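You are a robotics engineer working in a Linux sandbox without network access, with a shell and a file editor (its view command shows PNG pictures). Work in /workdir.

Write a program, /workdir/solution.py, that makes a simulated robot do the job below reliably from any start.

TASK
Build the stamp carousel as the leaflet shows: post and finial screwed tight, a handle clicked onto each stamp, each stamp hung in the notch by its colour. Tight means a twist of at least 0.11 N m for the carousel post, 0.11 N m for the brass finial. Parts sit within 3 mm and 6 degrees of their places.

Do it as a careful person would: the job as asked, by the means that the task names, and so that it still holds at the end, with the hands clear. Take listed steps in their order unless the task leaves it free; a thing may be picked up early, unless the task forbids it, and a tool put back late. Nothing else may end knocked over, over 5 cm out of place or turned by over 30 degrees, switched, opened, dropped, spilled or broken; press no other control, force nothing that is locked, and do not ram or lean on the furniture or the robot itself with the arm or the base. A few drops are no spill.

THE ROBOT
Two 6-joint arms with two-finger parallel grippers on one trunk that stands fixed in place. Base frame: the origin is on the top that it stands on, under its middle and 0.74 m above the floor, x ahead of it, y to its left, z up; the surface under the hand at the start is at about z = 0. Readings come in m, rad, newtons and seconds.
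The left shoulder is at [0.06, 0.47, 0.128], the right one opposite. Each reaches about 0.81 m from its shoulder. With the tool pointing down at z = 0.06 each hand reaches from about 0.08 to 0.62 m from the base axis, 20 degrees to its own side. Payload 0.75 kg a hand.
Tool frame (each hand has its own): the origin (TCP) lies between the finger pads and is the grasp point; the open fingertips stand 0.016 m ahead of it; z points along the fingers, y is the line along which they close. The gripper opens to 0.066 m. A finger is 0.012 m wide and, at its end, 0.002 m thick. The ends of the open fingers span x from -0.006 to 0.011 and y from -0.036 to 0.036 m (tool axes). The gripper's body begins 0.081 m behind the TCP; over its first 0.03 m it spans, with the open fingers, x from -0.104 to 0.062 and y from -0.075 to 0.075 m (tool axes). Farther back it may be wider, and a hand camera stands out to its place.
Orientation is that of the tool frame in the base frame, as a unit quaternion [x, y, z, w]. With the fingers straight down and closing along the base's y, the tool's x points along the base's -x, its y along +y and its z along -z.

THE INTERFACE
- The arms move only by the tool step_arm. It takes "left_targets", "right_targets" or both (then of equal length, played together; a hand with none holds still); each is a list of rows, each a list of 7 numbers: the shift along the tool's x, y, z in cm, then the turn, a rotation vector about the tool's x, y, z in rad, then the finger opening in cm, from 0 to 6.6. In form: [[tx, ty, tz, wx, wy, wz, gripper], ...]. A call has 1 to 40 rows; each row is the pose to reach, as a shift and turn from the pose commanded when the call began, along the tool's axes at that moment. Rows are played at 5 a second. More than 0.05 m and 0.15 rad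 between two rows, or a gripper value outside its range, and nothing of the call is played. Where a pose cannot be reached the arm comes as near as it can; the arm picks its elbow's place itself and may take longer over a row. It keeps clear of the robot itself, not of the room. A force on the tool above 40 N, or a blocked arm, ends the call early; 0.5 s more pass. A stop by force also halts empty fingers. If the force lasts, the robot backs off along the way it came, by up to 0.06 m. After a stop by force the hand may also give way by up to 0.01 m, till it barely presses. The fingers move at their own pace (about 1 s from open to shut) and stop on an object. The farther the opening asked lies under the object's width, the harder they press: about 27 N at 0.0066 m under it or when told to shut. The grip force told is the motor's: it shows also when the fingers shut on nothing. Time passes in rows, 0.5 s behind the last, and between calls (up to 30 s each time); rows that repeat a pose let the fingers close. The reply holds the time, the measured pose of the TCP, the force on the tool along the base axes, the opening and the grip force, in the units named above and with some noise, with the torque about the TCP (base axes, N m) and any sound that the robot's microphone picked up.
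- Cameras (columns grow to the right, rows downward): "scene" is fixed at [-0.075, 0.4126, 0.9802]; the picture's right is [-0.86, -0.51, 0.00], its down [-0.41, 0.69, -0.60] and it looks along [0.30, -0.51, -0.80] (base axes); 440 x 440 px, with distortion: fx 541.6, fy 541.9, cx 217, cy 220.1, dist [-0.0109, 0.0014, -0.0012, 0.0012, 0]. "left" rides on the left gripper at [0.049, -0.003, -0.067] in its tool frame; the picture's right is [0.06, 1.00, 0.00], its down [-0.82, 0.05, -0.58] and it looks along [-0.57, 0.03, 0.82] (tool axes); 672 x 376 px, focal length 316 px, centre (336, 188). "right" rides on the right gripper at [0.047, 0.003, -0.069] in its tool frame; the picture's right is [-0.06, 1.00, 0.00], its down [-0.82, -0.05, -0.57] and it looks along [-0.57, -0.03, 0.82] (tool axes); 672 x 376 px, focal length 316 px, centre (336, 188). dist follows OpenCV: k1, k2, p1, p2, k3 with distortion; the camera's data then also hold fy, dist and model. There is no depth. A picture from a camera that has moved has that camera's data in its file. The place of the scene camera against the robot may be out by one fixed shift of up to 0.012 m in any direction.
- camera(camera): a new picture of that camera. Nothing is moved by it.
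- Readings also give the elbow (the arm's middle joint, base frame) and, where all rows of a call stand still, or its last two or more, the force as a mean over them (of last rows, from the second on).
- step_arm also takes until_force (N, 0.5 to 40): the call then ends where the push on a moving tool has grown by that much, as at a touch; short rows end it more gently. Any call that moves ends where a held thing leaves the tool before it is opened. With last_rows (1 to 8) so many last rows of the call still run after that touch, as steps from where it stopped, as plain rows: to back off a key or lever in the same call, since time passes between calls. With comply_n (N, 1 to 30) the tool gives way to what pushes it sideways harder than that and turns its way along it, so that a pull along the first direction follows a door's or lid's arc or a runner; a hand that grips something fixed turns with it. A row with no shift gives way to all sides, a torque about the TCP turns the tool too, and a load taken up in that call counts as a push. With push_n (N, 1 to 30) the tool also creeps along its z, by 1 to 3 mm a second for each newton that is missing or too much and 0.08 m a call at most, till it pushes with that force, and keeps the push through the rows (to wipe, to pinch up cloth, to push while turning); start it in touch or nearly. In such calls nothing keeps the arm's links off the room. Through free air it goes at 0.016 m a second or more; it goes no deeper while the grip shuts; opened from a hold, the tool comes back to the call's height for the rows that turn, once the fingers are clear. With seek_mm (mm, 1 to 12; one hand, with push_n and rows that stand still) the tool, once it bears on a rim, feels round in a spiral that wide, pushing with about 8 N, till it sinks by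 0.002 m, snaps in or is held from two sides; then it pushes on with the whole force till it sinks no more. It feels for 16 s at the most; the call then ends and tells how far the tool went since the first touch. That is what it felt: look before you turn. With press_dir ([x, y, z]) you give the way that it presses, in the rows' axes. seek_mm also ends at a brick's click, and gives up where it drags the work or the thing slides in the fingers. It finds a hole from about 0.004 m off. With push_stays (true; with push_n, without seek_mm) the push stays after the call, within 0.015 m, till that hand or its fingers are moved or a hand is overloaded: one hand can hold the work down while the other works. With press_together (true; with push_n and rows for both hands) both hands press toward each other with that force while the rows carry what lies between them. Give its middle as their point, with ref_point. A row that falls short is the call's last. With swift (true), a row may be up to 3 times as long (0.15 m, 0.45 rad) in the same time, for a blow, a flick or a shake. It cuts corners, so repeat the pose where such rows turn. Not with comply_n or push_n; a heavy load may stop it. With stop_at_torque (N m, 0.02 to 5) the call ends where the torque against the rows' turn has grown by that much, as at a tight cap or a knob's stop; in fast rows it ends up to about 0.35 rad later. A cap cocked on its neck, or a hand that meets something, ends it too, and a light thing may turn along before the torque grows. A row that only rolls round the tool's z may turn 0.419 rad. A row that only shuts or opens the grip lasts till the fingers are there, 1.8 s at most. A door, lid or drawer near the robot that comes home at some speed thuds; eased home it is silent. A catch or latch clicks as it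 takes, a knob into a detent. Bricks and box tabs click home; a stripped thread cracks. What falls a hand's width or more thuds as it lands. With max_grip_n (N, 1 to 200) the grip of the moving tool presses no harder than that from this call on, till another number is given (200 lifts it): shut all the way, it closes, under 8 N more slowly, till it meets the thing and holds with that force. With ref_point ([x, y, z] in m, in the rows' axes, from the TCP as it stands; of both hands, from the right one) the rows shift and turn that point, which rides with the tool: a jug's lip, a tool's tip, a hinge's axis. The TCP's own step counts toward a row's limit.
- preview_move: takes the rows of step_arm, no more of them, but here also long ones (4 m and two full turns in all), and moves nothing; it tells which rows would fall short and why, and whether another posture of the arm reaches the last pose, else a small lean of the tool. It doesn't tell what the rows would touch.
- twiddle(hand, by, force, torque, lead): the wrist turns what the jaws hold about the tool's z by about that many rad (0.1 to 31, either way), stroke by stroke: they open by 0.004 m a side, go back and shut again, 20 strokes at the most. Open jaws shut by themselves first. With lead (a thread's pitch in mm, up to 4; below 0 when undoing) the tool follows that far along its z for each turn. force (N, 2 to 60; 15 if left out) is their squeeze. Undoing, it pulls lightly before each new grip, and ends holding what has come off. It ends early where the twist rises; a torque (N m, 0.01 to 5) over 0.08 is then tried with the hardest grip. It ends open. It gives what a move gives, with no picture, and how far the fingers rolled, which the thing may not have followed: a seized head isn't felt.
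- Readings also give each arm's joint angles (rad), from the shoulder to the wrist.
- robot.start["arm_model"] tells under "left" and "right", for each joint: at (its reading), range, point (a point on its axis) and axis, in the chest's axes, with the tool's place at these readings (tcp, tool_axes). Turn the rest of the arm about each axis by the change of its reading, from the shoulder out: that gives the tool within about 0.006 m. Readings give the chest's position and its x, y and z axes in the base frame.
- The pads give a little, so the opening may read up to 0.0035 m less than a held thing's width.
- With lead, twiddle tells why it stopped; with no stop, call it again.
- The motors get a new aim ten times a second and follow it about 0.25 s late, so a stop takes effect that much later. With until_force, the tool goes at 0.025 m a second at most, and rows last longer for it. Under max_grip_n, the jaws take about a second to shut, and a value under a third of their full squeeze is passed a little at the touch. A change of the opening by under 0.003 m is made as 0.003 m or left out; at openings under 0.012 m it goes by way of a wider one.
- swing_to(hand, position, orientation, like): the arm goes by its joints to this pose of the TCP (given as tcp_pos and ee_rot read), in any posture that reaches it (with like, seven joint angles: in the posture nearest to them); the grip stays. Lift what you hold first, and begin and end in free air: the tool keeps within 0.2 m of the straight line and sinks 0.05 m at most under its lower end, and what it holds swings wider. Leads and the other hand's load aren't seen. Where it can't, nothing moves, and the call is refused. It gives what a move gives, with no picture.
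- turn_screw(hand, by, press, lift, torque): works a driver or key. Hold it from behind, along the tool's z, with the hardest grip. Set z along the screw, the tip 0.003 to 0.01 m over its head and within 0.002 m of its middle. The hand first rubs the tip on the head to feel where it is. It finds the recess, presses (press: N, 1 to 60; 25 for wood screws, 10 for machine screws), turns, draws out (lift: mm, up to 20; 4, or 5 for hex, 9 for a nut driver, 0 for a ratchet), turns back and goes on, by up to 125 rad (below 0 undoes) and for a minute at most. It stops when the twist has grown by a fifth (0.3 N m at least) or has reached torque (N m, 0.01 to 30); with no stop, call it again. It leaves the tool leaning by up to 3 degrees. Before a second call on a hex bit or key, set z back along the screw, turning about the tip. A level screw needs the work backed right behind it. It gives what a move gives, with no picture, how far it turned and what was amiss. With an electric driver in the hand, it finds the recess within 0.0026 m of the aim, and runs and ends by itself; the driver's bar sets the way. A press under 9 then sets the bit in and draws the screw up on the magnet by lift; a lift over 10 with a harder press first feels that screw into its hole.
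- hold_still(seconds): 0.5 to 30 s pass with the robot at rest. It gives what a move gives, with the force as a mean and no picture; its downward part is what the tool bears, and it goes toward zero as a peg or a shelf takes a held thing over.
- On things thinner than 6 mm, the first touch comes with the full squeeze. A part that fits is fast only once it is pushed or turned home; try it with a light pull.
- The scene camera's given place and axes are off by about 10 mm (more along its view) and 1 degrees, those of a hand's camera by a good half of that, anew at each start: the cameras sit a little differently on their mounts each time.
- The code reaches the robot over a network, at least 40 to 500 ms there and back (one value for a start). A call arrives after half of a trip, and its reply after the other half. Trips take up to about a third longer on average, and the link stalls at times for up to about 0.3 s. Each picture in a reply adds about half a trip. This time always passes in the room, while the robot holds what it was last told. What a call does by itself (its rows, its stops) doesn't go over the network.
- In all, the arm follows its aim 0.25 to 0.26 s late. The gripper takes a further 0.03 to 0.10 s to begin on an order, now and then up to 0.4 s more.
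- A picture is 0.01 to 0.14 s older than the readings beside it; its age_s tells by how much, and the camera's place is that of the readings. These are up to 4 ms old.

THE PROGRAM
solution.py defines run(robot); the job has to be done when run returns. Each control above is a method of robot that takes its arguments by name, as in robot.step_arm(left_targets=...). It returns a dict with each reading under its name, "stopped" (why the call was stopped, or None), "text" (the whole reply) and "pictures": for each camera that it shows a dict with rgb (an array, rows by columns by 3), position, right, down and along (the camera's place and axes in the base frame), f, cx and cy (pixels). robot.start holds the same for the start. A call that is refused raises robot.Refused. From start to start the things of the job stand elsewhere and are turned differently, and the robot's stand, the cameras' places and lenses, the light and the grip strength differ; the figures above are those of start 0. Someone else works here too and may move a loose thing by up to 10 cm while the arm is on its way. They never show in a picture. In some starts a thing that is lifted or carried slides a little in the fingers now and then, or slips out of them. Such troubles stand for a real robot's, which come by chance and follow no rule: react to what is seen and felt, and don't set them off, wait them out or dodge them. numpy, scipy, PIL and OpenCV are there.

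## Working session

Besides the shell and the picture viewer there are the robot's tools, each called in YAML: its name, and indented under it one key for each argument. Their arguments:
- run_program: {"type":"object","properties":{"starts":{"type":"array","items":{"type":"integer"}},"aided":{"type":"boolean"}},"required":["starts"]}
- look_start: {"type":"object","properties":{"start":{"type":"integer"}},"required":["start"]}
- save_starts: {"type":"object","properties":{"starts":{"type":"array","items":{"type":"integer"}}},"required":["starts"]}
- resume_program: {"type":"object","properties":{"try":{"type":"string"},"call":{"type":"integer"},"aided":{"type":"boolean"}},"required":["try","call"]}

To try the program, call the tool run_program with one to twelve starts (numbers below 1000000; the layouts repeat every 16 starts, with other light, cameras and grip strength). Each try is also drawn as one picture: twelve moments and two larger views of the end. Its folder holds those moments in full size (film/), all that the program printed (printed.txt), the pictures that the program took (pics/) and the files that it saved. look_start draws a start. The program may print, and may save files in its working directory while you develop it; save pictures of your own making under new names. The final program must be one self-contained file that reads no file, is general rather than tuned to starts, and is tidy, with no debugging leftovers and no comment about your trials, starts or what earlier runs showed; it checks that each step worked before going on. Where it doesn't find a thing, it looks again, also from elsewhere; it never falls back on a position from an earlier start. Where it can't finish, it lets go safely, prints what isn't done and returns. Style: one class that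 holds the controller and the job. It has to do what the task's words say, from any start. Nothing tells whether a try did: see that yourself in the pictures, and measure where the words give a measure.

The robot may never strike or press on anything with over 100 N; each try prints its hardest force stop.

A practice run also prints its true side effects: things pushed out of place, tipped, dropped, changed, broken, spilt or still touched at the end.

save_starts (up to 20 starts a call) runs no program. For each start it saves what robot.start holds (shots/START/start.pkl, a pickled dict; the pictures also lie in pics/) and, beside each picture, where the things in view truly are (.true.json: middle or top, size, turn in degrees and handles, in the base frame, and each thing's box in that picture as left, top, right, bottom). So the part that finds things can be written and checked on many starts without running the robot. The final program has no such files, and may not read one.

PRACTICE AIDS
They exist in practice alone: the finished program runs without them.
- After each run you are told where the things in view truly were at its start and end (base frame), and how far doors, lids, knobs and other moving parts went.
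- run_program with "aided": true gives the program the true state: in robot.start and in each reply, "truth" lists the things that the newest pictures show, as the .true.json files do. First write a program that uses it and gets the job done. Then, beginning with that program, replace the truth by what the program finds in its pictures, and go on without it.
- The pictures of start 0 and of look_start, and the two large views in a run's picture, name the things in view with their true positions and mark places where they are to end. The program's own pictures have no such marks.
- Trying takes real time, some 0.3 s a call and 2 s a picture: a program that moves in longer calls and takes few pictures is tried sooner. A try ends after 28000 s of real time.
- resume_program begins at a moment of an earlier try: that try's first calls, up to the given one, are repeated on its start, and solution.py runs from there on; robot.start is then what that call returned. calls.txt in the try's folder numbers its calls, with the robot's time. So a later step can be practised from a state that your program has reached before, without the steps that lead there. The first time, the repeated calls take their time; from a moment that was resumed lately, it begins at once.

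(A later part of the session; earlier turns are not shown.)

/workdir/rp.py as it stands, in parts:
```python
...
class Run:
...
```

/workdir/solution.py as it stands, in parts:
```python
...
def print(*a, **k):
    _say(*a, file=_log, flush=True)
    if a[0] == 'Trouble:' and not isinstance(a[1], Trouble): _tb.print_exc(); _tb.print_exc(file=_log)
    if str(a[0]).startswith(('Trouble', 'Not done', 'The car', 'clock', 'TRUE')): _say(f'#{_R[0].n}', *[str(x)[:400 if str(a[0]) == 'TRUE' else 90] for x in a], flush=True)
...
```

run_program:
  starts: [64,65,66,67,68,69,70,71,72,73,74,75]
  aided: true

```text
start 64: the program ran to its end; ended at 1138 s after 805 calls; force stops 0; side effects: none; picture: runs/036_start64/film.png
truly, at the start (base frame, m): carousel foot middle [0.264, -0.175, 0.019], turned 45.0 degrees; carousel wheel middle [0.423, -0.415, 0.012], turned 5.0 degrees; red stamp block middle [0.218, -0.015, 0.015], turned 58.0 degrees; yellow stamp block middle [0.277, 0.067, 0.015], turned -104.0 degrees; green stamp block middle [0.165, -0.31, 0.015], turned 108.0 degrees; blue stamp block middle [0.198, 0.078, 0.015], turned -26.0 degrees; purple stamp block middle [0.199, 0.152, 0.015], turned -133.0 degrees; pink stamp block middle [0.455, 0.105, 0.015], turned -94.0 degrees; carousel post middle [0.259, -0.339, 0.053], turned 105.0 degrees; brass finial middle [0.289, -0.423, 0.014], turned -102.0 degrees; stamp handle middle [0.418, 0.02, 0.022], turned 13.0 degrees; stamp handle middle [0.356, 0.0, 0.012], turned 159.0 degrees; stamp handle middle [0.415, -0.115, 0.012], turned -99.0 degrees; stamp handle middle [0.544, 0.075, 0.011], turned 159.0 degrees; stamp handle middle [0.465, -0.011, 0.038], turned 90.0 degrees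; stamp handle middle [0.48, -0.158, 0.011], turned -60.0 degrees
truly, at the end (base frame, m): carousel foot middle [0.264, -0.174, 0.019], turned 43.0 degrees; carousel wheel middle [0.264, -0.175, 0.108], turned 57.0 degrees; red stamp block middle [0.312, -0.206, 0.062], turned -9.0 degrees; green stamp block middle [0.267, -0.116, 0.062], turned 35.0 degrees; blue stamp block middle [0.216, -0.144, 0.062], turned 8.0 degrees; purple stamp block middle [0.212, -0.202, 0.062], turned -22.0 degrees; pink stamp block middle [0.261, -0.233, 0.062], turned 52.0 degrees; carousel post middle [0.264, -0.174, 0.079], turned 122.0 degrees; brass finial middle [0.264, -0.174, 0.134], turned 108.0 degrees; stamp handle middle [0.267, -0.116, 0.094], turned -72.0 degrees; stamp handle middle [0.212, -0.202, 0.094], turned -106.0 degrees; stamp handle middle [0.216, -0.144, 0.094], turned -10.0 degrees; stamp handle middle [0.261, -0.233, 0.094], turned 109.0 degrees; stamp handle middle [0.312, -0.206, 0.094], turned 45.0 degrees; stamp handle middle [0.315, -0.148, 0.094], turned -175.0 degrees; iron chase middle [0.332, 0.405, 0.009], turned -90.0 degrees
#804 The carousel is built.
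#805 TRUE red r57 t0 z-46 tilt0; yel r58 t1 z-46 tilt0; gre r59 t0 z-46 tilt0; blu r57 t0 z-46 tilt0; pur r59 t0 z-46 tilt0; pin r58 t0 z-46 tilt0
#805 clock 1137.8 cpu 86 calls 805

start 65: the program ran to its end; ended at 1290 s after 842 calls; force stops 0; side effects: none; picture: runs/036_start65/film.png
truly, at the start (base frame, m): carousel foot middle [0.341, -0.211, 0.019], turned -11.0 degrees; carousel wheel middle [0.392, -0.445, 0.012], turned -170.0 degrees; red stamp block middle [0.185, -0.231, 0.015], turned -75.0 degrees; yellow stamp block middle [0.228, 0.069, 0.015], turned 19.0 degrees; green stamp block middle [0.315, 0.077, 0.015], turned 34.0 degrees; blue stamp block middle [0.602, 0.069, 0.015], turned 142.0 degrees; purple stamp block middle [0.203, -0.052, 0.015], turned 68.0 degrees; pink stamp block middle [0.265, -0.103, 0.015], turned 86.0 degrees; carousel post middle [0.254, -0.358, 0.053], turned 59.0 degrees; brass finial middle [0.201, -0.319, 0.014], turned -26.0 degrees; stamp handle middle [0.351, 0.085, 0.012], turned -28.0 degrees; stamp handle middle [0.366, -0.025, 0.012], turned -18.0 degrees; stamp handle middle [0.421, -0.105, 0.011], turned -82.0 degrees; stamp handle middle [0.48, 0.06, 0.038], turned 90.0 degrees; stamp handle middle [0.48, 0.005, 0.038], turned 90.0 degrees; stamp handle middle [0.516, -0.076, 0.011], turned -28.0 degrees
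truly, at the end (base frame, m): carousel foot middle [0.341, -0.209, 0.019], turned -14.0 degrees; carousel wheel middle [0.341, -0.21, 0.108], turned -130.0 degrees; red stamp block middle [0.297, -0.173, 0.062], turned 180.0 degrees; yellow stamp block middle [0.287, -0.229, 0.062], turned -2.0 degrees; green stamp block middle [0.33, -0.266, 0.062], turned -2.0 degrees; blue stamp block middle [0.384, -0.247, 0.062], turned -65.0 degrees; purple stamp block middle [0.394, -0.189, 0.062], turned 39.0 degrees; pink stamp block middle [0.351, -0.153, 0.062], turned -85.0 degrees; carousel post middle [0.341, -0.209, 0.079], turned 65.0 degrees; brass finial middle [0.341, -0.209, 0.134], turned 129.0 degrees; stamp handle middle [0.33, -0.266, 0.094], turned -30.0 degrees; stamp handle middle [0.394, -0.189, 0.094], turned 1.0 degrees; stamp handle middle [0.351, -0.153, 0.094], turned -92.0 degrees; stamp handle middle [0.384, -0.247, 0.094], turned 175.0 degrees; stamp handle middle [0.297, -0.173, 0.094], turned -143.0 degrees; stamp handle middle [0.287, -0.229, 0.094], turned -54.0 degrees
#346 Trouble: the handle is not where it was
#841 The carousel is built.
#842 TRUE red r57 t-0 z-46 tilt0; yel r57 t-1 z-46 tilt0; blu r57 t-1 z-46 tilt0; pur r57 t2 z-46 tilt0; pin r58 t0 z-46 tilt0
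#842 clock 1289.7 cpu 104 calls 842

start 66: the program ran to its end; ended at 1238 s after 794 calls; force stops 0; side effects: none; picture: runs/036_start66/film.png
truly, at the start (base frame, m): carousel foot middle [0.424, -0.227, 0.019], turned -18.0 degrees; carousel wheel middle [0.386, -0.415, 0.012], turned 172.0 degrees; red stamp block middle [0.536, 0.142, 0.015], turned 84.0 degrees; yellow stamp block middle [0.254, -0.129, 0.015], turned -54.0 degrees; green stamp block middle [0.192, -0.112, 0.015], turned -99.0 degrees; blue stamp block middle [0.203, -0.022, 0.015], turned -138.0 degrees; purple stamp block middle [0.184, 0.083, 0.015], turned -139.0 degrees; pink stamp block middle [0.351, 0.196, 0.015], turned 58.0 degrees; carousel post middle [0.149, -0.212, 0.053], turned 75.0 degrees; brass finial middle [0.265, -0.336, 0.014], turned 75.0 degrees; stamp handle middle [0.346, 0.126, 0.019], turned 39.0 degrees; stamp handle middle [0.305, 0.053, 0.012], turned 173.0 degrees; stamp handle middle [0.335, -0.055, 0.011], turned -95.0 degrees; stamp handle middle [0.418, 0.105, 0.038], turned 97.0 degrees; stamp handle middle [0.424, 0.05, 0.038], turned 97.0 degrees; stamp handle middle [0.448, -0.091, 0.011], turned -63.0 degrees
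truly, at the end (base frame, m): carousel foot middle [0.421, -0.227, 0.019], turned -18.0 degrees; carousel wheel middle [0.421, -0.226, 0.108], turned -157.0 degrees; yellow stamp block middle [0.364, -0.22, 0.062], turned -96.0 degrees; blue stamp block middle [0.443, -0.279, 0.062], turned -87.0 degrees; pink stamp block middle [0.456, -0.18, 0.062], turned -152.0 degrees; brass finial middle [0.421, -0.227, 0.134], turned -109.0 degrees; stamp handle middle [0.443, -0.279, 0.094], turned -94.0 degrees; stamp handle middle [0.364, -0.22, 0.094], turned -171.0 degrees; stamp handle middle [0.399, -0.174, 0.094], turned 25.0 degrees; stamp handle middle [0.456, -0.18, 0.094], turned 76.0 degrees; iron chase middle [0.332, 0.455, 0.009], turned -90.0 degrees; letter t block middle [0.265, 0.32, 0.012], turned -86.0 degrees; letter y block middle [0.34, 0.32, 0.012], turned -93.0 degrees; red wedge middle [0.415, 0.32, 0.011], turned -96.0 degrees; letter u block middle [0.265, 0.255, 0.012], turned -88.0 degrees; letter a block middle [0.34, 0.255, 0.012], turned -83.0 degrees
#793 The carousel is built.
#794 TRUE blu r57 t-0 z-46 tilt0; pur r57 t-0 z-46 tilt0; pin r58 t-0 z-46 tilt0
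#794 clock 1237.4 cpu 53 calls 794

start 67: the program ran to its end; ended at 1399 s after 1077 calls; force stops 0; side effects: none; picture: runs/036_start67/film.png
truly, at the start (base frame, m): carousel foot middle [0.357, -0.179, 0.019], turned -93.0 degrees; carousel wheel middle [0.355, -0.379, 0.012], turned -45.0 degrees; red stamp block middle [0.282, 0.123, 0.015], turned 125.0 degrees; yellow stamp block middle [0.341, 0.059, 0.015], turned 76.0 degrees; green stamp block middle [0.214, 0.065, 0.015], turned 141.0 degrees; blue stamp block middle [0.172, -0.173, 0.015], turned -10.0 degrees; purple stamp block middle [0.231, -0.077, 0.015], turned -168.0 degrees; pink stamp block middle [0.479, -0.154, 0.015], turned 9.0 degrees; carousel post middle [0.181, -0.26, 0.053], turned 66.0 degrees; brass finial middle [0.083, -0.303, 0.014], turned 61.0 degrees; stamp handle middle [0.423, 0.116, 0.016], turned 1.0 degrees; stamp handle middle [0.428, 0.046, 0.021], turned 84.0 degrees; stamp handle middle [0.412, -0.034, 0.022], turned -42.0 degrees; stamp handle middle [0.485, 0.201, 0.011], turned 120.0 degrees; stamp handle middle [0.506, 0.005, 0.016], turned -55.0 degrees; stamp handle middle [0.518, -0.027, 0.016], turned 19.0 degrees
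truly, at the end (base frame, m): carousel foot middle [0.302, -0.282, 0.019], turned 166.0 degrees; carousel wheel middle [0.302, -0.282, 0.108], turned -18.0 degrees; red stamp block middle [0.285, -0.337, 0.062], turned 110.0 degrees; yellow stamp block middle [0.342, -0.325, 0.062], turned 152.0 degrees; pink stamp block middle [0.247, -0.295, 0.062], turned -75.0 degrees; brass finial middle [0.302, -0.282, 0.134], turned 180.0 degrees; stamp handle middle [0.342, -0.325, 0.094], turned 171.0 degrees; stamp handle middle [0.32, -0.227, 0.094], turned -121.0 degrees; stamp handle middle [0.285, -0.337, 0.094], turned -171.0 degrees; stamp handle middle [0.264, -0.239, 0.094], turned -170.0 degrees; stamp handle middle [0.247, -0.295, 0.094], turned -67.0 degrees; iron chase middle [0.332, 0.455, 0.009], turned -90.0 degrees; letter t block middle [0.265, 0.32, 0.012], turned -86.0 degrees; letter y block middle [0.34, 0.32, 0.012], turned -93.0 degrees; red wedge middle [0.415, 0.32, 0.011], turned -96.0 degrees; letter u block middle [0.265, 0.255, 0.012], turned -88.0 degrees
#108 Trouble: the post is not where it was
#144 Trouble: the foot and the wheel cannot be found
#182 Trouble: the post is not where it was
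#220 Trouble: the post is not where it was
#936 Trouble: the handle is not where it was
#1076 The carousel is built.
#1077 TRUE red r58 t1 z-46 tilt0; yel r59 t1 z-46 tilt0; pin r57 t1 z-46 tilt0
#1077 clock 1399.0 cpu 130 calls 1077

start 68: the program ran to its end; ended at 924 s after 734 calls; force stops 0; side effects: none; picture: runs/036_start68/film.png
truly, at the start (base frame, m): carousel foot middle [0.24, -0.161, 0.019], turned -129.0 degrees; carousel wheel middle [0.374, -0.399, 0.012], turned 97.0 degrees; red stamp block middle [0.178, 0.119, 0.015], turned -166.0 degrees; yellow stamp block middle [0.558, 0.162, 0.015], turned 166.0 degrees; green stamp block middle [0.279, 0.038, 0.015], turned -120.0 degrees; blue stamp block middle [0.436, -0.231, 0.015], turned 88.0 degrees; purple stamp block middle [0.195, -0.029, 0.015], turned 157.0 degrees; pink stamp block middle [0.27, 0.173, 0.015], turned -80.0 degrees; carousel post middle [0.245, -0.302, 0.053], turned 85.0 degrees; brass finial middle [0.184, -0.363, 0.014], turned 149.0 degrees; stamp handle middle [0.342, 0.13, 0.011], turned 109.0 degrees; stamp handle middle [0.391, 0.061, 0.038], turned 82.0 degrees; stamp handle middle [0.315, -0.028, 0.011], turned 60.0 degrees; stamp handle middle [0.447, 0.104, 0.021], turned 127.0 degrees; stamp handle middle [0.46, 0.044, 0.022], turned 19.0 degrees; stamp handle middle [0.474, -0.108, 0.011], turned -42.0 degrees
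truly, at the end (base frame, m): carousel foot middle [0.239, -0.159, 0.019], turned -129.0 degrees; carousel wheel middle [0.239, -0.159, 0.108], turned 141.0 degrees; red stamp block middle [0.275, -0.114, 0.062], turned -143.0 degrees; yellow stamp block middle [0.218, -0.105, 0.062], turned -63.0 degrees; green stamp block middle [0.182, -0.15, 0.062], turned -41.0 degrees; blue stamp block middle [0.203, -0.204, 0.062], turned -134.0 degrees; purple stamp block middle [0.259, -0.213, 0.062], turned 60.0 degrees; pink stamp block middle [0.296, -0.168, 0.062], turned 77.0 degrees; brass finial middle [0.239, -0.159, 0.134], turned -42.0 degrees; stamp handle middle [0.296, -0.168, 0.094], turned -166.0 degrees; stamp handle middle [0.275, -0.114, 0.094], turned 37.0 degrees; stamp handle middle [0.259, -0.213, 0.094], turned -105.0 degrees; stamp handle middle [0.182, -0.15, 0.094], turned 142.0 degrees; stamp handle middle [0.218, -0.105, 0.094], turned -69.0 degrees; stamp handle middle [0.203, -0.204, 0.094], turned -154.0 degrees; iron chase middle [0.332, 0.455, 0.009], turned -90.0 degrees
#733 The carousel is built.
#734 TRUE red r58 t0 z-46 tilt0; yel r58 t0 z-46 tilt0; gre r58 t0 z-46 tilt0; blu r58 t0 z-46 tilt0; pur r58 t-1 z-46 tilt0; pin r58 t0 z-46 tilt0
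#734 clock 923.6 cpu 61 calls 734

start 69: the program ran to its end; ended at 1296 s after 844 calls; force stops 0; side effects: none; picture: runs/036_start69/film.png
truly, at the start (base frame, m): carousel foot middle [0.372, -0.138, 0.019], turned 5.0 degrees; carousel wheel middle [0.364, -0.301, 0.012], turned -84.0 degrees; red stamp block middle [0.564, 0.164, 0.015], turned -110.0 degrees; yellow stamp block middle [0.134, 0.093, 0.015], turned -128.0 degrees; green stamp block middle [0.289, 0.141, 0.015], turned 129.0 degrees; blue stamp block middle [0.288, 0.027, 0.015], turned 13.0 degrees; purple stamp block middle [0.487, -0.153, 0.015], turned 56.0 degrees; pink stamp block middle [0.212, -0.113, 0.015], turned -23.0 degrees; carousel post middle [0.176, -0.261, 0.053], turned 83.0 degrees; brass finial middle [0.219, -0.338, 0.014], turned -141.0 degrees; stamp handle middle [0.383, 0.202, 0.011], turned -169.0 degrees; stamp handle middle [0.388, 0.061, 0.019], turned 125.0 degrees; stamp handle middle [0.365, -0.027, 0.012], turned -120.0 degrees; stamp handle middle [0.494, 0.106, 0.022], turned 56.0 degrees; stamp handle middle [0.48, 0.055, 0.038], turned 90.0 degrees; stamp handle middle [0.48, 0.0, 0.038], turned 90.0 degrees
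truly, at the end (base frame, m): carousel foot middle [0.371, -0.136, 0.019], turned -1.0 degrees; carousel wheel middle [0.371, -0.136, 0.108], turned -75.0 degrees; red stamp block middle [0.315, -0.151, 0.062], turned 24.0 degrees; yellow stamp block middle [0.356, -0.192, 0.062], turned 33.0 degrees; green stamp block middle [0.412, -0.176, 0.062], turned -120.0 degrees; pink stamp block middle [0.33, -0.096, 0.062], turned 154.0 degrees; brass finial middle [0.371, -0.136, 0.134], turned 34.0 degrees; stamp handle middle [0.426, -0.121, 0.094], turned 162.0 degrees; stamp handle middle [0.385, -0.081, 0.094], turned 65.0 degrees; stamp handle middle [0.315, -0.151, 0.094], turned -36.0 degrees; stamp handle middle [0.33, -0.096, 0.094], turned 157.0 degrees; stamp handle middle [0.412, -0.176, 0.094], turned 24.0 degrees; stamp handle middle [0.356, -0.192, 0.094], turned 146.0 degrees; iron chase middle [0.332, 0.455, 0.009], turned -90.0 degrees; letter t block middle [0.265, 0.32, 0.012], turned -86.0 degrees; letter y block middle [0.34, 0.32, 0.012], turned -93.0 degrees
#688 Trouble: the handle is not where it was
#843 The carousel is built.
#844 TRUE red r58 t-0 z-46 tilt0; yel r58 t0 z-46 tilt0; gre r57 t1 z-46 tilt0; blu r57 t0 z-46 tilt0; pin r57 t1 z-46 tilt0
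#844 clock 1295.0 cpu 72 calls 844

start 70: the program ran to its end; ended at 1051 s after 816 calls; force stops 0; side effects: none; picture: runs/036_start70/film.png
truly, at the start (base frame, m): carousel foot middle [0.344, -0.138, 0.019], turned -106.0 degrees; carousel wheel middle [0.336, -0.422, 0.012], turned 14.0 degrees; red stamp block middle [0.298, 0.117, 0.015], turned 171.0 degrees; yellow stamp block middle [0.274, -0.005, 0.015], turned -92.0 degrees; green stamp block middle [0.121, -0.007, 0.015], turned 99.0 degrees; blue stamp block middle [0.303, 0.185, 0.015], turned 7.0 degrees; purple stamp block middle [0.2, 0.043, 0.015], turned -124.0 degrees; pink stamp block middle [0.175, -0.104, 0.015], turned -178.0 degrees; carousel post middle [0.175, -0.192, 0.053], turned 118.0 degrees; brass finial middle [0.071, -0.184, 0.014], turned -110.0 degrees; stamp handle middle [0.385, 0.191, 0.012], turned -77.0 degrees; stamp handle middle [0.361, 0.077, 0.012], turned 135.0 degrees; stamp handle middle [0.367, -0.006, 0.011], turned -128.0 degrees; stamp handle middle [0.47, 0.097, 0.022], turned -63.0 degrees; stamp handle middle [0.443, 0.031, 0.022], turned 23.0 degrees; stamp handle middle [0.455, -0.093, 0.012], turned -117.0 degrees
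truly, at the end (base frame, m): carousel foot middle [0.343, -0.137, 0.019], turned -106.0 degrees; carousel wheel middle [0.343, -0.137, 0.108], turned 30.0 degrees; red stamp block middle [0.372, -0.187, 0.062], turned -41.0 degrees; purple stamp block middle [0.285, -0.138, 0.062], turned -106.0 degrees; pink stamp block middle [0.315, -0.187, 0.062], turned 166.0 degrees; brass finial middle [0.343, -0.137, 0.134], turned 5.0 degrees; stamp handle middle [0.401, -0.137, 0.094], turned 134.0 degrees; stamp handle middle [0.285, -0.138, 0.094], turned -134.0 degrees; stamp handle middle [0.372, -0.187, 0.094], turned -142.0 degrees; stamp handle middle [0.315, -0.187, 0.094], turned 29.0 degrees; stamp handle middle [0.371, -0.087, 0.094], turned -13.0 degrees; stamp handle middle [0.314, -0.087, 0.094], turned 145.0 degrees; iron chase middle [0.332, 0.455, 0.009], turned -90.0 degrees; letter t block middle [0.265, 0.32, 0.012], turned -86.0 degrees; letter y block middle [0.34, 0.32, 0.012], turned -93.0 degrees; red wedge middle [0.415, 0.32, 0.011], turned -96.0 degrees
#134 Trouble: the wheel has slipped out of the hand
#815 The carousel is built.
#816 TRUE red r58 t0 z-46 tilt0; yel r58 t0 z-46 tilt0; pur r58 t1 z-46 tilt0; pin r57 t1 z-46 tilt0
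#816 clock 1050.5 cpu 81 calls 816

start 71: the program ran to its end; ended at 1296 s after 906 calls; force stops 0; side effects: none; picture: runs/036_start71/film.png
truly, at the start (base frame, m): carousel foot middle [0.335, -0.145, 0.019], turned -90.0 degrees; carousel wheel middle [0.36, -0.337, 0.012], turned -91.0 degrees; red stamp block middle [0.325, 0.2, 0.015], turned -172.0 degrees; yellow stamp block middle [0.218, 0.009, 0.015], turned 20.0 degrees; green stamp block middle [0.35, -0.03, 0.015], turned 73.0 degrees; blue stamp block middle [0.433, -0.072, 0.015], turned 81.0 degrees; pink stamp block middle [0.465, -0.222, 0.015], turned 14.0 degrees; carousel post middle [0.189, -0.209, 0.053], turned 73.0 degrees; brass finial middle [0.075, -0.181, 0.014], turned 83.0 degrees; stamp handle middle [0.36, 0.114, 0.011], turned -7.0 degrees; stamp handle middle [0.42, 0.055, 0.038], turned 90.0 degrees; stamp handle middle [0.455, -0.044, 0.011], turned -78.0 degrees; stamp handle middle [0.48, 0.183, 0.011], turned -119.0 degrees; stamp handle middle [0.48, 0.055, 0.038], turned 90.0 degrees; stamp handle middle [0.508, -0.065, 0.011], turned -54.0 degrees; peg board middle [0.45, 0.055, 0.009], turned -90.0 degrees
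truly, at the end (base frame, m): carousel foot middle [0.335, -0.144, 0.019], turned -92.0 degrees; carousel wheel middle [0.335, -0.144, 0.108], turned -74.0 degrees; red stamp block middle [0.279, -0.16, 0.062], turned -132.0 degrees; yellow stamp block middle [0.32, -0.2, 0.062], turned 110.0 degrees; green stamp block middle [0.377, -0.184, 0.062], turned 159.0 degrees; pink stamp block middle [0.293, -0.104, 0.062], turned 169.0 degrees; brass finial middle [0.335, -0.144, 0.134], turned -143.0 degrees; stamp handle middle [0.377, -0.184, 0.094], turned 107.0 degrees; stamp handle middle [0.279, -0.16, 0.094], turned -73.0 degrees; stamp handle middle [0.293, -0.104, 0.094], turned -95.0 degrees; stamp handle middle [0.39, -0.128, 0.094], turned -179.0 degrees; stamp handle middle [0.32, -0.2, 0.094], turned -27.0 degrees; stamp handle middle [0.349, -0.088, 0.094], turned -145.0 degrees; iron chase middle [0.332, 0.455, 0.009], turned -90.0 degrees; pencil box middle [0.19, -0.62, 0.01], turned -2.0 degrees; address label middle [0.393, -0.705, 0.075], turned -90.0 degrees
#154 Trouble: the finial has slipped out of the hand
#320 Trouble: the red has slipped out of the hand
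#905 The carousel is built.
#906 TRUE red r58 t-0 z-46 tilt0; yel r58 t-1 z-46 tilt0; gre r58 t0 z-46 tilt0; blu r57 t0 z-46 tilt0; pin r58 t0 z-46 tilt0
#906 clock 1295.4 cpu 90 calls 906

start 72: the program ran to its end; ended at 1121 s after 773 calls; force stops 0; side effects: none; picture: runs/036_start72/film.png
truly, at the start (base frame, m): carousel foot middle [0.31, -0.251, 0.019], turned 0.0 degrees; carousel wheel middle [0.403, -0.497, 0.012], turned 53.0 degrees; red stamp block middle [0.306, -0.149, 0.015], turned -70.0 degrees; yellow stamp block middle [0.234, 0.046, 0.015], turned 115.0 degrees; green stamp block middle [0.074, -0.143, 0.015], turned -138.0 degrees; blue stamp block middle [0.288, -0.064, 0.015], turned -32.0 degrees; purple stamp block middle [0.21, -0.343, 0.015], turned -170.0 degrees; pink stamp block middle [0.169, -0.161, 0.015], turned 11.0 degrees; carousel post middle [0.24, -0.405, 0.053], turned 101.0 degrees; brass finial middle [0.204, -0.49, 0.014], turned 118.0 degrees; stamp handle middle [0.388, 0.023, 0.016], turned -135.0 degrees; stamp handle middle [0.404, -0.022, 0.038], turned 77.0 degrees; stamp handle middle [0.379, -0.089, 0.021], turned -73.0 degrees; stamp handle middle [0.51, -0.003, 0.019], turned -10.0 degrees; stamp handle middle [0.462, -0.036, 0.038], turned 77.0 degrees; stamp handle middle [0.458, -0.189, 0.012], turned 154.0 degrees
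truly, at the end (base frame, m): carousel foot middle [0.306, -0.25, 0.019], turned 10.0 degrees; carousel wheel middle [0.306, -0.25, 0.108], turned 100.0 degrees; green stamp block middle [0.268, -0.206, 0.062], turned 3.0 degrees; blue stamp block middle [0.249, -0.261, 0.062], turned -60.0 degrees; purple stamp block middle [0.286, -0.304, 0.062], turned 118.0 degrees; pink stamp block middle [0.344, -0.293, 0.062], turned 47.0 degrees; brass finial middle [0.306, -0.25, 0.134], turned -68.0 degrees; stamp handle middle [0.249, -0.261, 0.094], turned -29.0 degrees; stamp handle middle [0.362, -0.239, 0.094], turned 67.0 degrees; stamp handle middle [0.286, -0.304, 0.094], turned -102.0 degrees; stamp handle middle [0.268, -0.206, 0.094], turned 103.0 degrees; stamp handle middle [0.325, -0.194, 0.094], turned -29.0 degrees; stamp handle middle [0.344, -0.293, 0.094], turned 119.0 degrees; iron chase middle [0.332, 0.355, 0.009], turned -90.0 degrees; spacing bar middle [0.41, 0.555, 0.007], turned -87.0 degrees; spacing bar middle [0.46, 0.555, 0.007], turned -92.0 degrees
#772 The carousel is built.
#773 TRUE red r57 t1 z-46 tilt0; gre r58 t1 z-46 tilt0; blu r58 t1 z-46 tilt0; pur r58 t-0 z-46 tilt0; pin r57 t1 z-46 tilt0
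#773 clock 1120.5 cpu 66 calls 773

start 73: the program ran to its end; ended at 1570 s after 1125 calls; force stops 0; side effects: none; picture: runs/036_start73/film.png
truly, at the start (base frame, m): carousel foot middle [0.3, -0.111, 0.019], turned -95.0 degrees; carousel wheel middle [0.31, -0.332, 0.012], turned 94.0 degrees; red stamp block middle [0.182, 0.163, 0.015], turned 36.0 degrees; yellow stamp block middle [0.445, 0.225, 0.015], turned -133.0 degrees; green stamp block middle [0.061, -0.155, 0.015], turned -68.0 degrees; blue stamp block middle [0.439, 0.109, 0.015], turned -150.0 degrees; purple stamp block middle [0.404, -0.193, 0.015], turned 72.0 degrees; pink stamp block middle [0.148, 0.004, 0.015], turned 29.0 degrees; carousel post middle [0.127, -0.197, 0.053], turned 87.0 degrees; brass finial middle [0.174, -0.4, 0.014], turned 137.0 degrees; stamp handle middle [0.309, 0.125, 0.019], turned 99.0 degrees; stamp handle middle [0.299, 0.052, 0.038], turned 96.0 degrees; stamp handle middle [0.32, 0.006, 0.022], turned 18.0 degrees; stamp handle middle [0.511, 0.129, 0.012], turned 5.0 degrees; stamp handle middle [0.359, 0.058, 0.038], turned 96.0 degrees; stamp handle middle [0.414, -0.012, 0.012], turned 147.0 degrees
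truly, at the end (base frame, m): carousel foot middle [0.3, -0.11, 0.019], turned -95.0 degrees; carousel wheel middle [0.3, -0.11, 0.108], turned 123.0 degrees; yellow stamp block middle [0.297, -0.051, 0.062], turned -53.0 degrees; green stamp block middle [0.248, -0.084, 0.062], turned -107.0 degrees; purple stamp block middle [0.303, -0.167, 0.062], turned -21.0 degrees; pink stamp block middle [0.248, -0.274, 0.015], turned -10.0 degrees; brass finial middle [0.3, -0.11, 0.134], turned -94.0 degrees; stamp handle middle [0.248, -0.084, 0.094], turned 3.0 degrees; stamp handle middle [0.348, -0.078, 0.094], turned 120.0 degrees; stamp handle middle [0.192, -0.242, 0.028], turned 32.0 degrees; stamp handle middle [0.303, -0.167, 0.094], turned -121.0 degrees; stamp handle middle [0.296, -0.051, 0.094], turned -22.0 degrees; stamp handle middle [0.252, -0.141, 0.094], turned -89.0 degrees; iron chase middle [0.282, 0.455, 0.009], turned -90.0 degrees; letter y block middle [0.29, 0.32, 0.012], turned -93.0 degrees; red wedge middle [0.365, 0.32, 0.011], turned -96.0 degrees
#43 Trouble: the handle has slipped out of the hand
#86 Trouble: the handle has slipped out of the hand
#411 Trouble: the handle is not where it was
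#707 Trouble: the handle is not where it was
#941 Trouble: the pink has slipped out of the hand
#975 Trouble: no handle can be found
#1013 Trouble: the handle is not where it was
#1049 Trouble: no handle can be taken where it is
#1083 Trouble: no handle can be found
#1121 Trouble: the handle is not where it was
#1124 Not done: the pink stamp
#1125 TRUE yel r59 t-0 z-46 tilt0; gre r58 t0 z-46 tilt0
#1125 clock 1569.7 cpu 156 calls 1125

start 74: the program ran to its end; ended at 1443 s after 1067 calls; force stops 0; side effects: none; picture: runs/036_start74/film.png
truly, at the start (base frame, m): carousel foot middle [0.395, -0.182, 0.019], turned -150.0 degrees; carousel wheel middle [0.329, -0.432, 0.012], turned -107.0 degrees; red stamp block middle [0.178, -0.235, 0.015], turned 16.0 degrees; yellow stamp block middle [0.254, -0.096, 0.015], turned -165.0 degrees; green stamp block middle [0.182, 0.094, 0.015], turned -139.0 degrees; blue stamp block middle [0.188, -0.136, 0.015], turned -86.0 degrees; purple stamp block middle [0.394, 0.179, 0.015], turned -79.0 degrees; pink stamp block middle [0.576, 0.16, 0.015], turned -174.0 degrees; carousel post middle [0.27, -0.21, 0.053], turned 107.0 degrees; brass finial middle [0.097, -0.291, 0.014], turned -92.0 degrees; stamp handle middle [0.346, 0.075, 0.011], turned 76.0 degrees; stamp handle middle [0.417, 0.052, 0.038], turned 91.0 degrees; stamp handle middle [0.429, -0.043, 0.016], turned 0.0 degrees; stamp handle middle [0.487, 0.1, 0.021], turned 87.0 degrees; stamp handle middle [0.527, 0.026, 0.012], turned -165.0 degrees; stamp handle middle [0.509, -0.052, 0.011], turned -58.0 degrees
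truly, at the end (base frame, m): carousel foot middle [0.396, -0.18, 0.019], turned -148.0 degrees; carousel wheel middle [0.396, -0.18, 0.108], turned -67.0 degrees; red stamp block middle [0.342, -0.202, 0.062], turned -165.0 degrees; pink stamp block middle [0.35, -0.145, 0.062], turned -83.0 degrees; brass finial middle [0.396, -0.18, 0.134], turned 6.0 degrees; stamp handle middle [0.441, -0.215, 0.094], turned -78.0 degrees; stamp handle middle [0.388, -0.237, 0.094], turned 151.0 degrees; stamp handle middle [0.342, -0.202, 0.094], turned 142.0 degrees; stamp handle middle [0.448, -0.157, 0.094], turned 33.0 degrees; stamp handle middle [0.35, -0.145, 0.094], turned 139.0 degrees; stamp handle middle [0.403, -0.123, 0.094], turned 96.0 degrees; iron chase middle [0.332, 0.455, 0.009], turned -90.0 degrees; letter t block middle [0.265, 0.32, 0.012], turned -86.0 degrees; letter y block middle [0.34, 0.32, 0.012], turned -93.0 degrees; red wedge middle [0.415, 0.32, 0.011], turned -96.0 degrees; letter a block middle [0.34, 0.255, 0.012], turned -83.0 degrees
#238 Trouble: the finial has slipped out of the hand
#786 Trouble: the handle has slipped out of the hand
#831 Trouble: the handle has slipped out of the hand
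#1010 Trouble: the green cannot be found
#1066 The carousel is built.
#1067 TRUE red r58 t-1 z-46 tilt0; gre r57 t-1 z-46 tilt0; pin r58 t-0 z-46 tilt0
#1067 clock 1442.3 cpu 118 calls 1067

start 75: the program ran to its end; ended at 1100 s after 813 calls; force stops 0; side effects: none; picture: runs/036_start75/film.png
truly, at the start (base frame, m): carousel foot middle [0.216, -0.148, 0.019], turned 169.0 degrees; carousel wheel middle [0.365, -0.352, 0.012], turned 85.0 degrees; red stamp block middle [0.226, -0.015, 0.015], turned -167.0 degrees; yellow stamp block middle [0.351, -0.067, 0.015], turned 61.0 degrees; green stamp block middle [0.387, -0.174, 0.015], turned 74.0 degrees; blue stamp block middle [0.359, 0.189, 0.015], turned 7.0 degrees; purple stamp block middle [0.135, 0.078, 0.015], turned -112.0 degrees; pink stamp block middle [0.208, 0.055, 0.015], turned -149.0 degrees; carousel post middle [0.392, -0.236, 0.053], turned 90.0 degrees; brass finial middle [0.236, -0.317, 0.014], turned -179.0 degrees; stamp handle middle [0.412, 0.127, 0.021], turned 54.0 degrees; stamp handle middle [0.312, 0.076, 0.011], turned -174.0 degrees; stamp handle middle [0.307, -0.014, 0.012], turned 84.0 degrees; stamp handle middle [0.5, 0.137, 0.016], turned 84.0 degrees; stamp handle middle [0.465, 0.077, 0.022], turned 154.0 degrees; stamp handle middle [0.445, -0.071, 0.011], turned -28.0 degrees
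truly, at the end (base frame, m): carousel foot middle [0.216, -0.146, 0.019], turned 167.0 degrees; carousel wheel middle [0.216, -0.146, 0.108], turned 137.0 degrees; red stamp block middle [0.255, -0.104, 0.062], turned -11.0 degrees; yellow stamp block middle [0.198, -0.091, 0.062], turned 79.0 degrees; green stamp block middle [0.16, -0.134, 0.062], turned 27.0 degrees; blue stamp block middle [0.177, -0.189, 0.062], turned 96.0 degrees; purple stamp block middle [0.232, -0.202, 0.062], turned -12.0 degrees; pink stamp block middle [0.272, -0.159, 0.062], turned 82.0 degrees; carousel post middle [0.216, -0.146, 0.079], turned 110.0 degrees; brass finial middle [0.216, -0.146, 0.134], turned 19.0 degrees; stamp handle middle [0.177, -0.189, 0.094], turned 102.0 degrees; stamp handle middle [0.255, -0.104, 0.094], turned -123.0 degrees; stamp handle middle [0.272, -0.159, 0.094], turned -26.0 degrees; stamp handle middle [0.232, -0.202, 0.094], turned -148.0 degrees; stamp handle middle [0.16, -0.134, 0.094], turned 11.0 degrees; stamp handle middle [0.198, -0.091, 0.094], turned 98.0 degrees
#812 The carousel is built.
#813 TRUE red r57 t0 z-46 tilt0; yel r58 t1 z-46 tilt0; gre r57 t1 z-46 tilt0; blu r58 t1 z-46 tilt0; pur r58 t-1 z-46 tilt0; pin r57 t-0 z-46 tilt0
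#813 clock 1100.0 cpu 64 calls 813
```

```bash
cd /workdir; cat lg.sh; W=170 bash lg.sh 036_start73 36 135 | head -70
```

```text
# lg.sh run a b [exclude regex]
awk -v a=$2 -v b=$3 '{n=$1; if (substr(n,1,1)=="#") {sub("#","",n); cur=n+0}; if (cur>=a && cur<=b) print}' runs/$1/trace.log | grep -v "${4:-put }" | cut -c1-${W:-190}
        #36 t59 spot  handle[332.4 -19.5  18.6]a[-49.6  86.4   8.9] -> handle[332.  -19.4  18.1]a[-49.1  86.8   7.5]s0.73/0.8
        #38 t61 settle R [ 307.7   22.9   64.2]  1.5 2 -> [ 0.6 -0.6 -0.2]
        #40 t63 settle R [ 307.9   23.    29.5]  1.5 3 12.0 -> [-0.2 -0.7  1.3]
        #41 t64 forget handle[   -0.    -0. -1000.]a[-49.6  86.4   8.9]
      #42 t66 place_held R True
      #43 TEXT stopped in row 5 (right hand): the held thing left the tool; the commanded pose is now the measured one
Trouble: the handle has slipped out of the hand
#43 t68 free_hands 
#45 t71 review 
#79 t117 screw_on post[ 126.2 -198.9   -0. ]
  #79 t117 clear_foot 
    #79 t117 relocate [handle[347.8  -7.1  20.3]a[ 67.4 -71.8 -17.6]]
      #79 t117 pick R handle[347.8  -7.1  20.3]a[ 67.4 -71.8 -17.6] lean90 skew0.35 price2.6 c5.4 open44
        #81 t126 spot  handle[347.8  -7.3  22.6]a[ 66.9 -70.7 -23. ] -> handle[347.7  -7.1  22.1]a[ 66.9 -70.7 -23. ]s0.92/1.0
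        #82 t128 settle R [369.1 -48.9  58.8]  1.5 2 -> [ 0.5  0.2  0.9]
        #83 t129 settle R [373.7 -40.3  24.4]  1.5 3 12.0 -> [-0.2  0.8  0.4]
        #84 t130 forget handle[   -0.    -0. -1000.]a[ 66.9 -70.7 -23. ]
      #85 t132 place_held R False
      #86 TEXT stopped in row 5 (right hand): the held thing left the tool; the commanded pose is now the measured one
Trouble: the handle has slipped out of the hand
#86 t136 free_hands 
#88 t138 review 
#120 t180 screw_on post[ 126.2 -199.1   -0. ]
  #120 t180 clear_foot 
    #120 t180 relocate [handle[429.6 -19.3  11.6]a[-92.1  -2.3  38.9]]
      #120 t180 pick R handle[429.6 -19.3  11.6]a[-92.1  -2.3  38.9] lean-45 skew0 price0.0 c0.8 open40
        #122 t188 spot  handle[429.6 -19.3  11.6]a[-92.1  -2.3  38.9] -> handle[429.9 -18.9   9.1]a[-89.6  -0.5  44.3]s0.52/1.0
        #124 t190 settle R [385.3 -18.9  73.2]  1.5 2 -> [ 1.1 -0.  -1.1]
        #127 t194 settle R [385.3 -19.1  36.3]  1.5 3 12.0 -> [-1.2 -0.4 -1.1]
        #128 t195 forget handle[   -0.    -0. -1000.]a[-92.1  -2.3  38.9]
      #129 t196 place_held R True
        #131 t200 measure_hold  -> handle[ 189.3 -245.    20. ] in hand [ 4.7  0.   8.8] w18.3 UNSEEN
        #133 t204 settle R [ 192.9 -244.5   55.8]  1.5 2 12.0 -> [-1.1  0.6  1.6]
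        #134 t204 lower R 50.8 -> 5.9
          #135 t205 press R 0 -> [ 190.8 -243.7   57. ] F[-0.2, -0.4, 6.0]
```

```bash
cd /workdir && W=170 bash lg.sh 036_start73 905 1125 | head -80
```

```text
      #905 TEXT heard: snap
    #905 t1231 press R 16 20 20 -> [ 399.3 -194.    89.8] F[-1.2, -2.0, 15.6]
    #906 t1232 press R 10000.0 0 -> [ 399.7 -193.8   91.1] F[1.2, 1.5, 2.6]
  #907 t1233 hang handle[ 403.  -194.3   19.8]
    #907 t1233 pick R handle[ 403.  -194.3   19.8] lean0 skew0.0 price0.0 c0.0 open40
      #909 t1234 spot  handle[ 403.3 -194.3   19.8] -> handle[ 403.1 -194.3   19.4]s0.91/1.6
      #911 t1237 settle R [ 400.6 -194.8  103.8]  1.5 2 -> [-0.4  0.3 -1.1]
      #914 t1240 settle R [ 400.6 -194.8   72.5]  1.5 3 12.0 -> [ 0.4 -0.3  1.4]
      #915 t1241 forget handle[   -0.    -0. -1000.]
      #917 t1243 measure_hold  -> handle[ 404.3 -193.5   44. ] in hand [  2.9   0.   10.7] w23.4 
    #918 t1247 slide_in handle[   -0.    -0. -1000.]
      #919 t1247 measure_hold  -> handle[ 302.7 -209.3   75.8] in hand [ 2.5 -0.1 11. ] w23.4 
      #919 t1247 spot  wheel[ 298.5 -110.9   96.7] -> wheel[ 298.4 -110.4   96.9]s0.98/4.5
      #921 t1248 measure_hold  -> handle[ 303.4 -196.5   74.4] in hand [  2.8   0.1  10.7] w23.4 
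      #921 t1248 spot  wheel[ 298.5 -110.9   96.7] -> wheel[ 298.3 -110.5   96.6]s0.98/4.1
      #923 t1250 measure_hold  -> handle[ 302.  -180.8   74.3] in hand [  3.    0.1  10.5] w23.4 
      #923 t1250 spot  wheel[ 298.5 -110.9   96.7] -> wheel[ 298.7 -111.4   96.9]s0.94/2.9
      #925 t1251 measure_hold  -> handle[ 301.  -168.1   73.7] in hand [  3.1   0.2  10.3] w23.4 
      #925 t1251 spot  wheel[ 298.5 -110.9   96.7] -> wheel[ 298.8 -111.    97.6]s0.86/2.0
      #927 t1252 measure_hold  -> handle[ 301.4 -168.6   66.9] in hand [  3.    0.2  10.3] w23.4 
      #927 t1252 spot  wheel[ 298.5 -110.9   96.7] -> wheel[ 298.6 -111.3   96.8]s0.90/1.0
      #929 t1254 measure_hold  -> handle[ 301.5 -167.8   68.3] in hand [  3.    0.2  10.3] w23.4 
      #929 t1254 spot  wheel[ 298.5 -110.9   96.7] -> wheel[ 298.6 -110.8   97. ]s0.89/1.0
      #930 t1254 press R 0 -> [ 301.6 -164.9  121.6] F[1.4, 2.4, -0.3]
    #932 t1257 release R 37.0 -> handle[ 301.5 -167.8   68.3]
      #933 t1257 spot  wheel[ 298.5 -111.    96.6] -> wheel[ 298.6 -111.1   96.7]s0.85/4.9
    #933 t1257 check_notches [] -> yaw 33.6 yel:1[ 0.2  2.9 -0. ]s1.00/0.3 red:1[ 0.3 -0.   0. ]s1.00/0.2 blu:1 pur:1[-0.5  1.1 -0. ]s0.98/0.8 gre:1[ 0.4  0.3  0. ]s1.00/
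#933 t1257 add_stamp pink[147.6   3.1  -0.3]
  #933 t1257 make_stamp pink[147.6   3.1  -0.3]
    #933 t1257 relocate [pink[147.6   3.1  -0.3]]
      #933 t1257 pick R pink[147.6   3.1  -0.3] lean28 skew0 price0.0 c0.8 open50
        #935 t1263 spot  pink[147.4   3.2  -0.3] -> pink[146.9   3.4  -0.7]s0.95/1.0
        #937 t1265 settle R [ 152.9    6.8   56.8]  1.5 2 -> [-0.9 -1.1 -4. ]
        #938 t1266 settle R [ 152.9    6.8   17.2]  1.5 3 12.0 -> [-1.  -0.3 -0.5]
        #939 t1268 forget pink[   -0.    -0. -1000.]
      #940 t1269 place_held R True
      #941 TEXT stopped in row 19 (right hand): the held thing left the tool; the commanded pose is now the measured one
Trouble: the pink has slipped out of the hand
#941 t1275 free_hands 
#943 t1278 review 
  #975 t1317 check_seat [,,,,,,,,,,,,,,] handle[295.1 -53.1  66.8] [ 29.   50.2  66.8]
    #975 t1317 forget handle[295.1 -53.1  66.8]
  #975 t1317 check_seat [,,,,,,,,,,,,,,] handle[346.9 -79.   66.8] [ 58.    0.   66.8]
    #975 t1317 forget handle[346.9 -79.   66.8]
  #975 t1317 check_seat [,,,,,,,,,,,,,,] handle[ 250.1 -142.9   66.8] [-58.    0.   66.8]
    #975 t1317 forget handle[ 250.1 -142.9   66.8]
  #975 t1317 check_seat [,,,,,,,,,,,,,,] handle[ 301.9 -168.9   66.8] [-29.  -50.2  66.8]
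    #975 t1317 forget handle[ 301.9 -168.9   66.8]
  #975 t1317 check_seat [,,,,,,,,,,,,,,] handle[246.7 -85.   66.8] [-29.   50.2  66.8]
    #975 t1317 forget handle[246.7 -85.   66.8]
#975 t1317 add_stamp pink[ 247.3 -274.6    0. ]
  #975 t1317 make_stamp pink[ 247.3 -274.6    0. ]
Trouble: no handle can be found
#975 t1317 free_hands 
#977 t1323 review 
  #1011 t1373 check_seat [,,,,,,,,,,,,,,,] handle[295.  -53.   66.8] [ 29.   50.2  66.8]
    #1011 t1373 forget handle[295.  -53.   66.8]
  #1011 t1373 check_seat [,,,,,,,,,,,,,,,] handle[346.9 -78.9  66.8] [ 58.    0.   66.8]
    #1011 t1373 forget handle[346.9 -78.9  66.8]
  #1011 t1373 check_seat [,,,,,,,,,,,,,,,] handle[ 250.2 -142.9   66.8] [-58.    0.   66.8]
    #1011 t1373 forget handle[ 250.2 -142.9   66.8]
  #1011 t1373 check_seat [,,,,,,,,,,,,,,,] handle[ 302.1 -168.8   66.8] [-29.  -50.2  66.8]
    #1011 t1373 forget handle[ 302.1 -168.8   66.8]
  #1011 t1373 check_seat [,,,,,,,,,,,,,,,] handle[246.6 -85.   66.8] [-29.   50.2  66.8]
    #1011 t1373 forget handle[246.6 -85.   66.8]
#1011 t1373 add_stamp pink[ 247.6 -274.8    0. ]
  #1011 t1373 make_stamp pink[ 247.6 -274.8    0. ]
    #1011 t1373 relocate [handle[ 176.4 -284.1   14.9]a[34.1 93.9 -5.5]]
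      #1011 t1373 pick R handle[ 176.4 -284.1   14.9]a[34.1 93.9 -5.5] lean105 skew0 price0.0 c0.7 open40
Trouble: the handle is not where it was
#1013 t1389 free_hands 
#1015 t1392 review 
  #1049 t1438 forget handle[ 176.8 -284.7   14.5]a[32.2 94.6 -4.6]
  #1049 t1438 check_seat [,,,,,,,,,,,,,,,] handle[294.8 -53.   66.8] [ 29.   50.2  66.8]
    #1049 t1438 forget handle[294.8 -53.   66.8]
  #1049 t1438 check_seat [,,,,,,,,,,,,,,,] handle[346.8 -78.6  66.8] [ 58.    0.   66.8]
    #1049 t1438 forget handle[346.8 -78.6  66.8]
  #1049 t1438 check_seat [,,,,,,,,,,,,,,,] handle[ 250.3 -143.    66.8] [-58.    0.   66.8]
    #1049 t1438 forget handle[ 250.3 -143.    66.8]
  #1049 t1438 check_seat [,,,,,,,,,,,,,,,] handle[ 302.3 -168.7   66.8] [-29.  -50.2  66.8]
```

View /workdir/runs/036_start73/film.png

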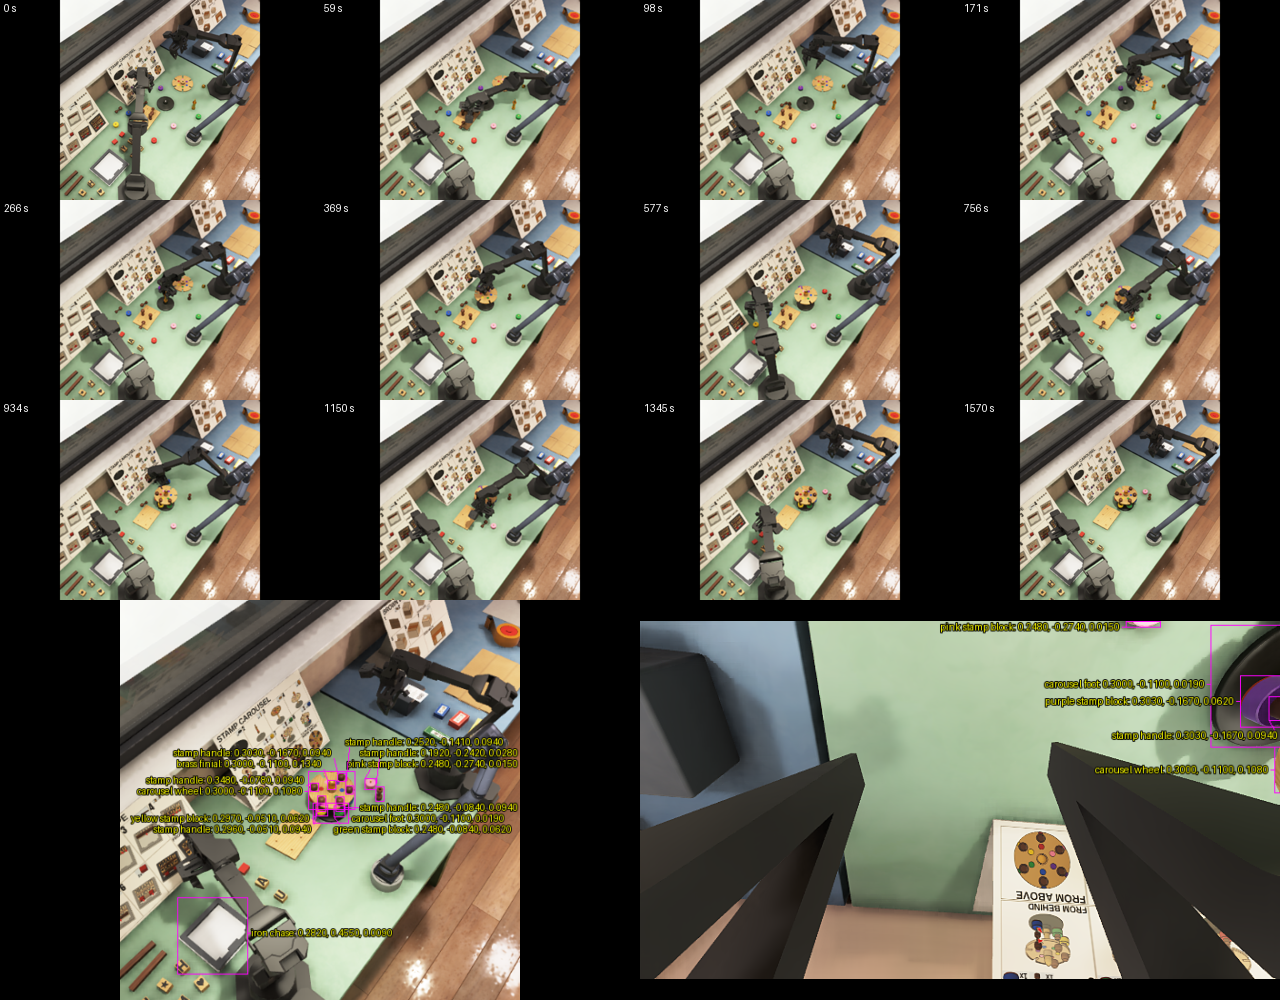

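```bash
cd /workdir && export OMP_NUM_THREADS=1 OPENBLAS_NUM_THREADS=1; python3 - <<'EOF'
from rp import *
R=Run('036_start73')
for i in (36,81,122,131,137):
    while R.L[i][0]!='camera': i+=1
    print(i,[( (np.array(t['centre'])*1e3).round().tolist(),t.get('yaw'),t.get('tilt')) for t in R.L[i][2]['truth'] if 'handle' in t['name']])
EOF
python3 h1.py 2 036_start73:36:a 036_start73:81:b 036_start73:122:c 036_start73:131:d 2>&1 | tail -3; W=170 bash lg.sh 036_start73 134 145 xxx; cat h1.py
```

```text
36 [([309.0, 125.0, 19.0], 99.0, 71), ([299.0, 52.0, 38.0], 96.0, 0), ([320.0, 6.0, 22.0], 18.0, 85), ([511.0, 129.0, 12.0], 5.0, 85), ([359.0, 58.0, 38.0], 96.0, 0), ([414.0, -12.0, 12.0], 147.0, 85)]
81 [([309.0, 125.0, 19.0], 100.0, 71), ([299.0, 52.0, 38.0], 96.0, 0), ([368.0, -26.0, 16.0], -59.0, 102), ([511.0, 129.0, 12.0], 5.0, 85), ([359.0, 58.0, 38.0], 96.0, 0), ([408.0, -9.0, 11.0], -4.0, 86)]
122 [([309.0, 125.0, 19.0], 101.0, 71), ([299.0, 52.0, 38.0], 96.0, 0), ([410.0, -18.0, 19.0], 56.0, 112), ([511.0, 129.0, 12.0], 5.0, 85), ([359.0, 58.0, 38.0], 96.0, 0), ([407.0, -11.0, 12.0], -2.0, 86)]
131 [([309.0, 125.0, 19.0], 101.0, 71), ([299.0, 52.0, 38.0], 96.0, 0), ([190.0, -243.0, 43.0], 36.0, 175), ([511.0, 129.0, 12.0], 5.0, 85), ([359.0, 58.0, 38.0], 96.0, 0), ([409.0, -11.0, 11.0], 1.0, 86)]
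138 [([309.0, 125.0, 19.0], 101.0, 71), ([299.0, 52.0, 38.0], 96.0, 0), ([192.0, -242.0, 28.0], 32.0, 180), ([511.0, 129.0, 12.0], 5.0, 85), ([359.0, 58.0, 38.0], 96.0, 0), ([409.0, -11.0, 11.0], 1.0, 86)]
036_start73:81:b [368.3 -55.6  79.3] [(array([ 404., -193.,   15.]), 0, 72.0)]
036_start73:122:c [377.1 -15.8  92.2] [(array([ 300., -111.,   19.]), 0, -95.0)]
036_start73:131:d [ 192.3 -244.7   72.8] [(array([ 190., -243.,   43.]), 175, 36.0)]
        #134 t204 lower R 50.8 -> 5.9
          #135 t205 press R 0 -> [ 190.8 -243.7   57. ] F[-0.2, -0.4, 6.0]
        #137 t208 release R 40.0 -> handle[ 187.8 -243.9    4. ]
        #137 t208 put handle[ 187.8 -243.9    0. ] [ 187.8 -243.9    0. ] [    0.     0.  1000.] -> 
        #138 t208 put post[ 123.6 -198.5    0. ] [ 123.5 -198.5   -0.8] [   1.4   -0.7 1000. ] -> 
        #138 t208 put green[  57.1 -156.7    0. ] [  57.2 -156.8   -0.7] [  -7.5    6.3 1000. ] -> 
  #138 t208 relocate [post[ 123.6 -198.5    0. ]]
    #138 t208 pick R post[ 123.6 -198.5    0. ] lean-15 skew0 price0.0 c-0.2 open38
      #140 t211 spot  post[ 126.2 -199.6   -0. ] -> post[ 125.8 -199.8   -0.7]s0.88/0.6
      #141 t212 settle R [ 127.3 -198.6  135.4]  1.5 2 -> [-0.7 -0.2 -0.3]
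      #142 t214 settle R [ 127.3 -198.6   60.9]  1.5 3 12.0 -> [-0.9 -0.1 -0.7]
      #143 t216 forget post[   -0.    -0. -1000.]
    #144 t217 place_held R True
from rp import *
import sys
ims=[]
for spec in sys.argv[2:]:
    run,n,name=spec.split(':'); R=Run(run if '_' in run else '029_start'+run); n=int(n)
    c=R.state(n)
    for i in ([n] if R.L[n][0]=='camera' else []):
        v=R.view(c,i); T=[t for t in R.L[i][2].get('truth',[]) if name in t['name']]
        T.sort(key=lambda t:norm(np.subtract(t['centre'],v.chain.p)))
        print(spec,(v.chain.p*1e3),[(np.round(np.array(t['centre'])*1e3),t.get('tilt'),t.get('yaw')) for t in T[:1]])
        ims.append(cv2.resize(draw(v,[],text=spec),None,fx=.66,fy=.66,interpolation=cv2.INTER_AREA))
sheet(ims,int(sys.argv[1]))
```

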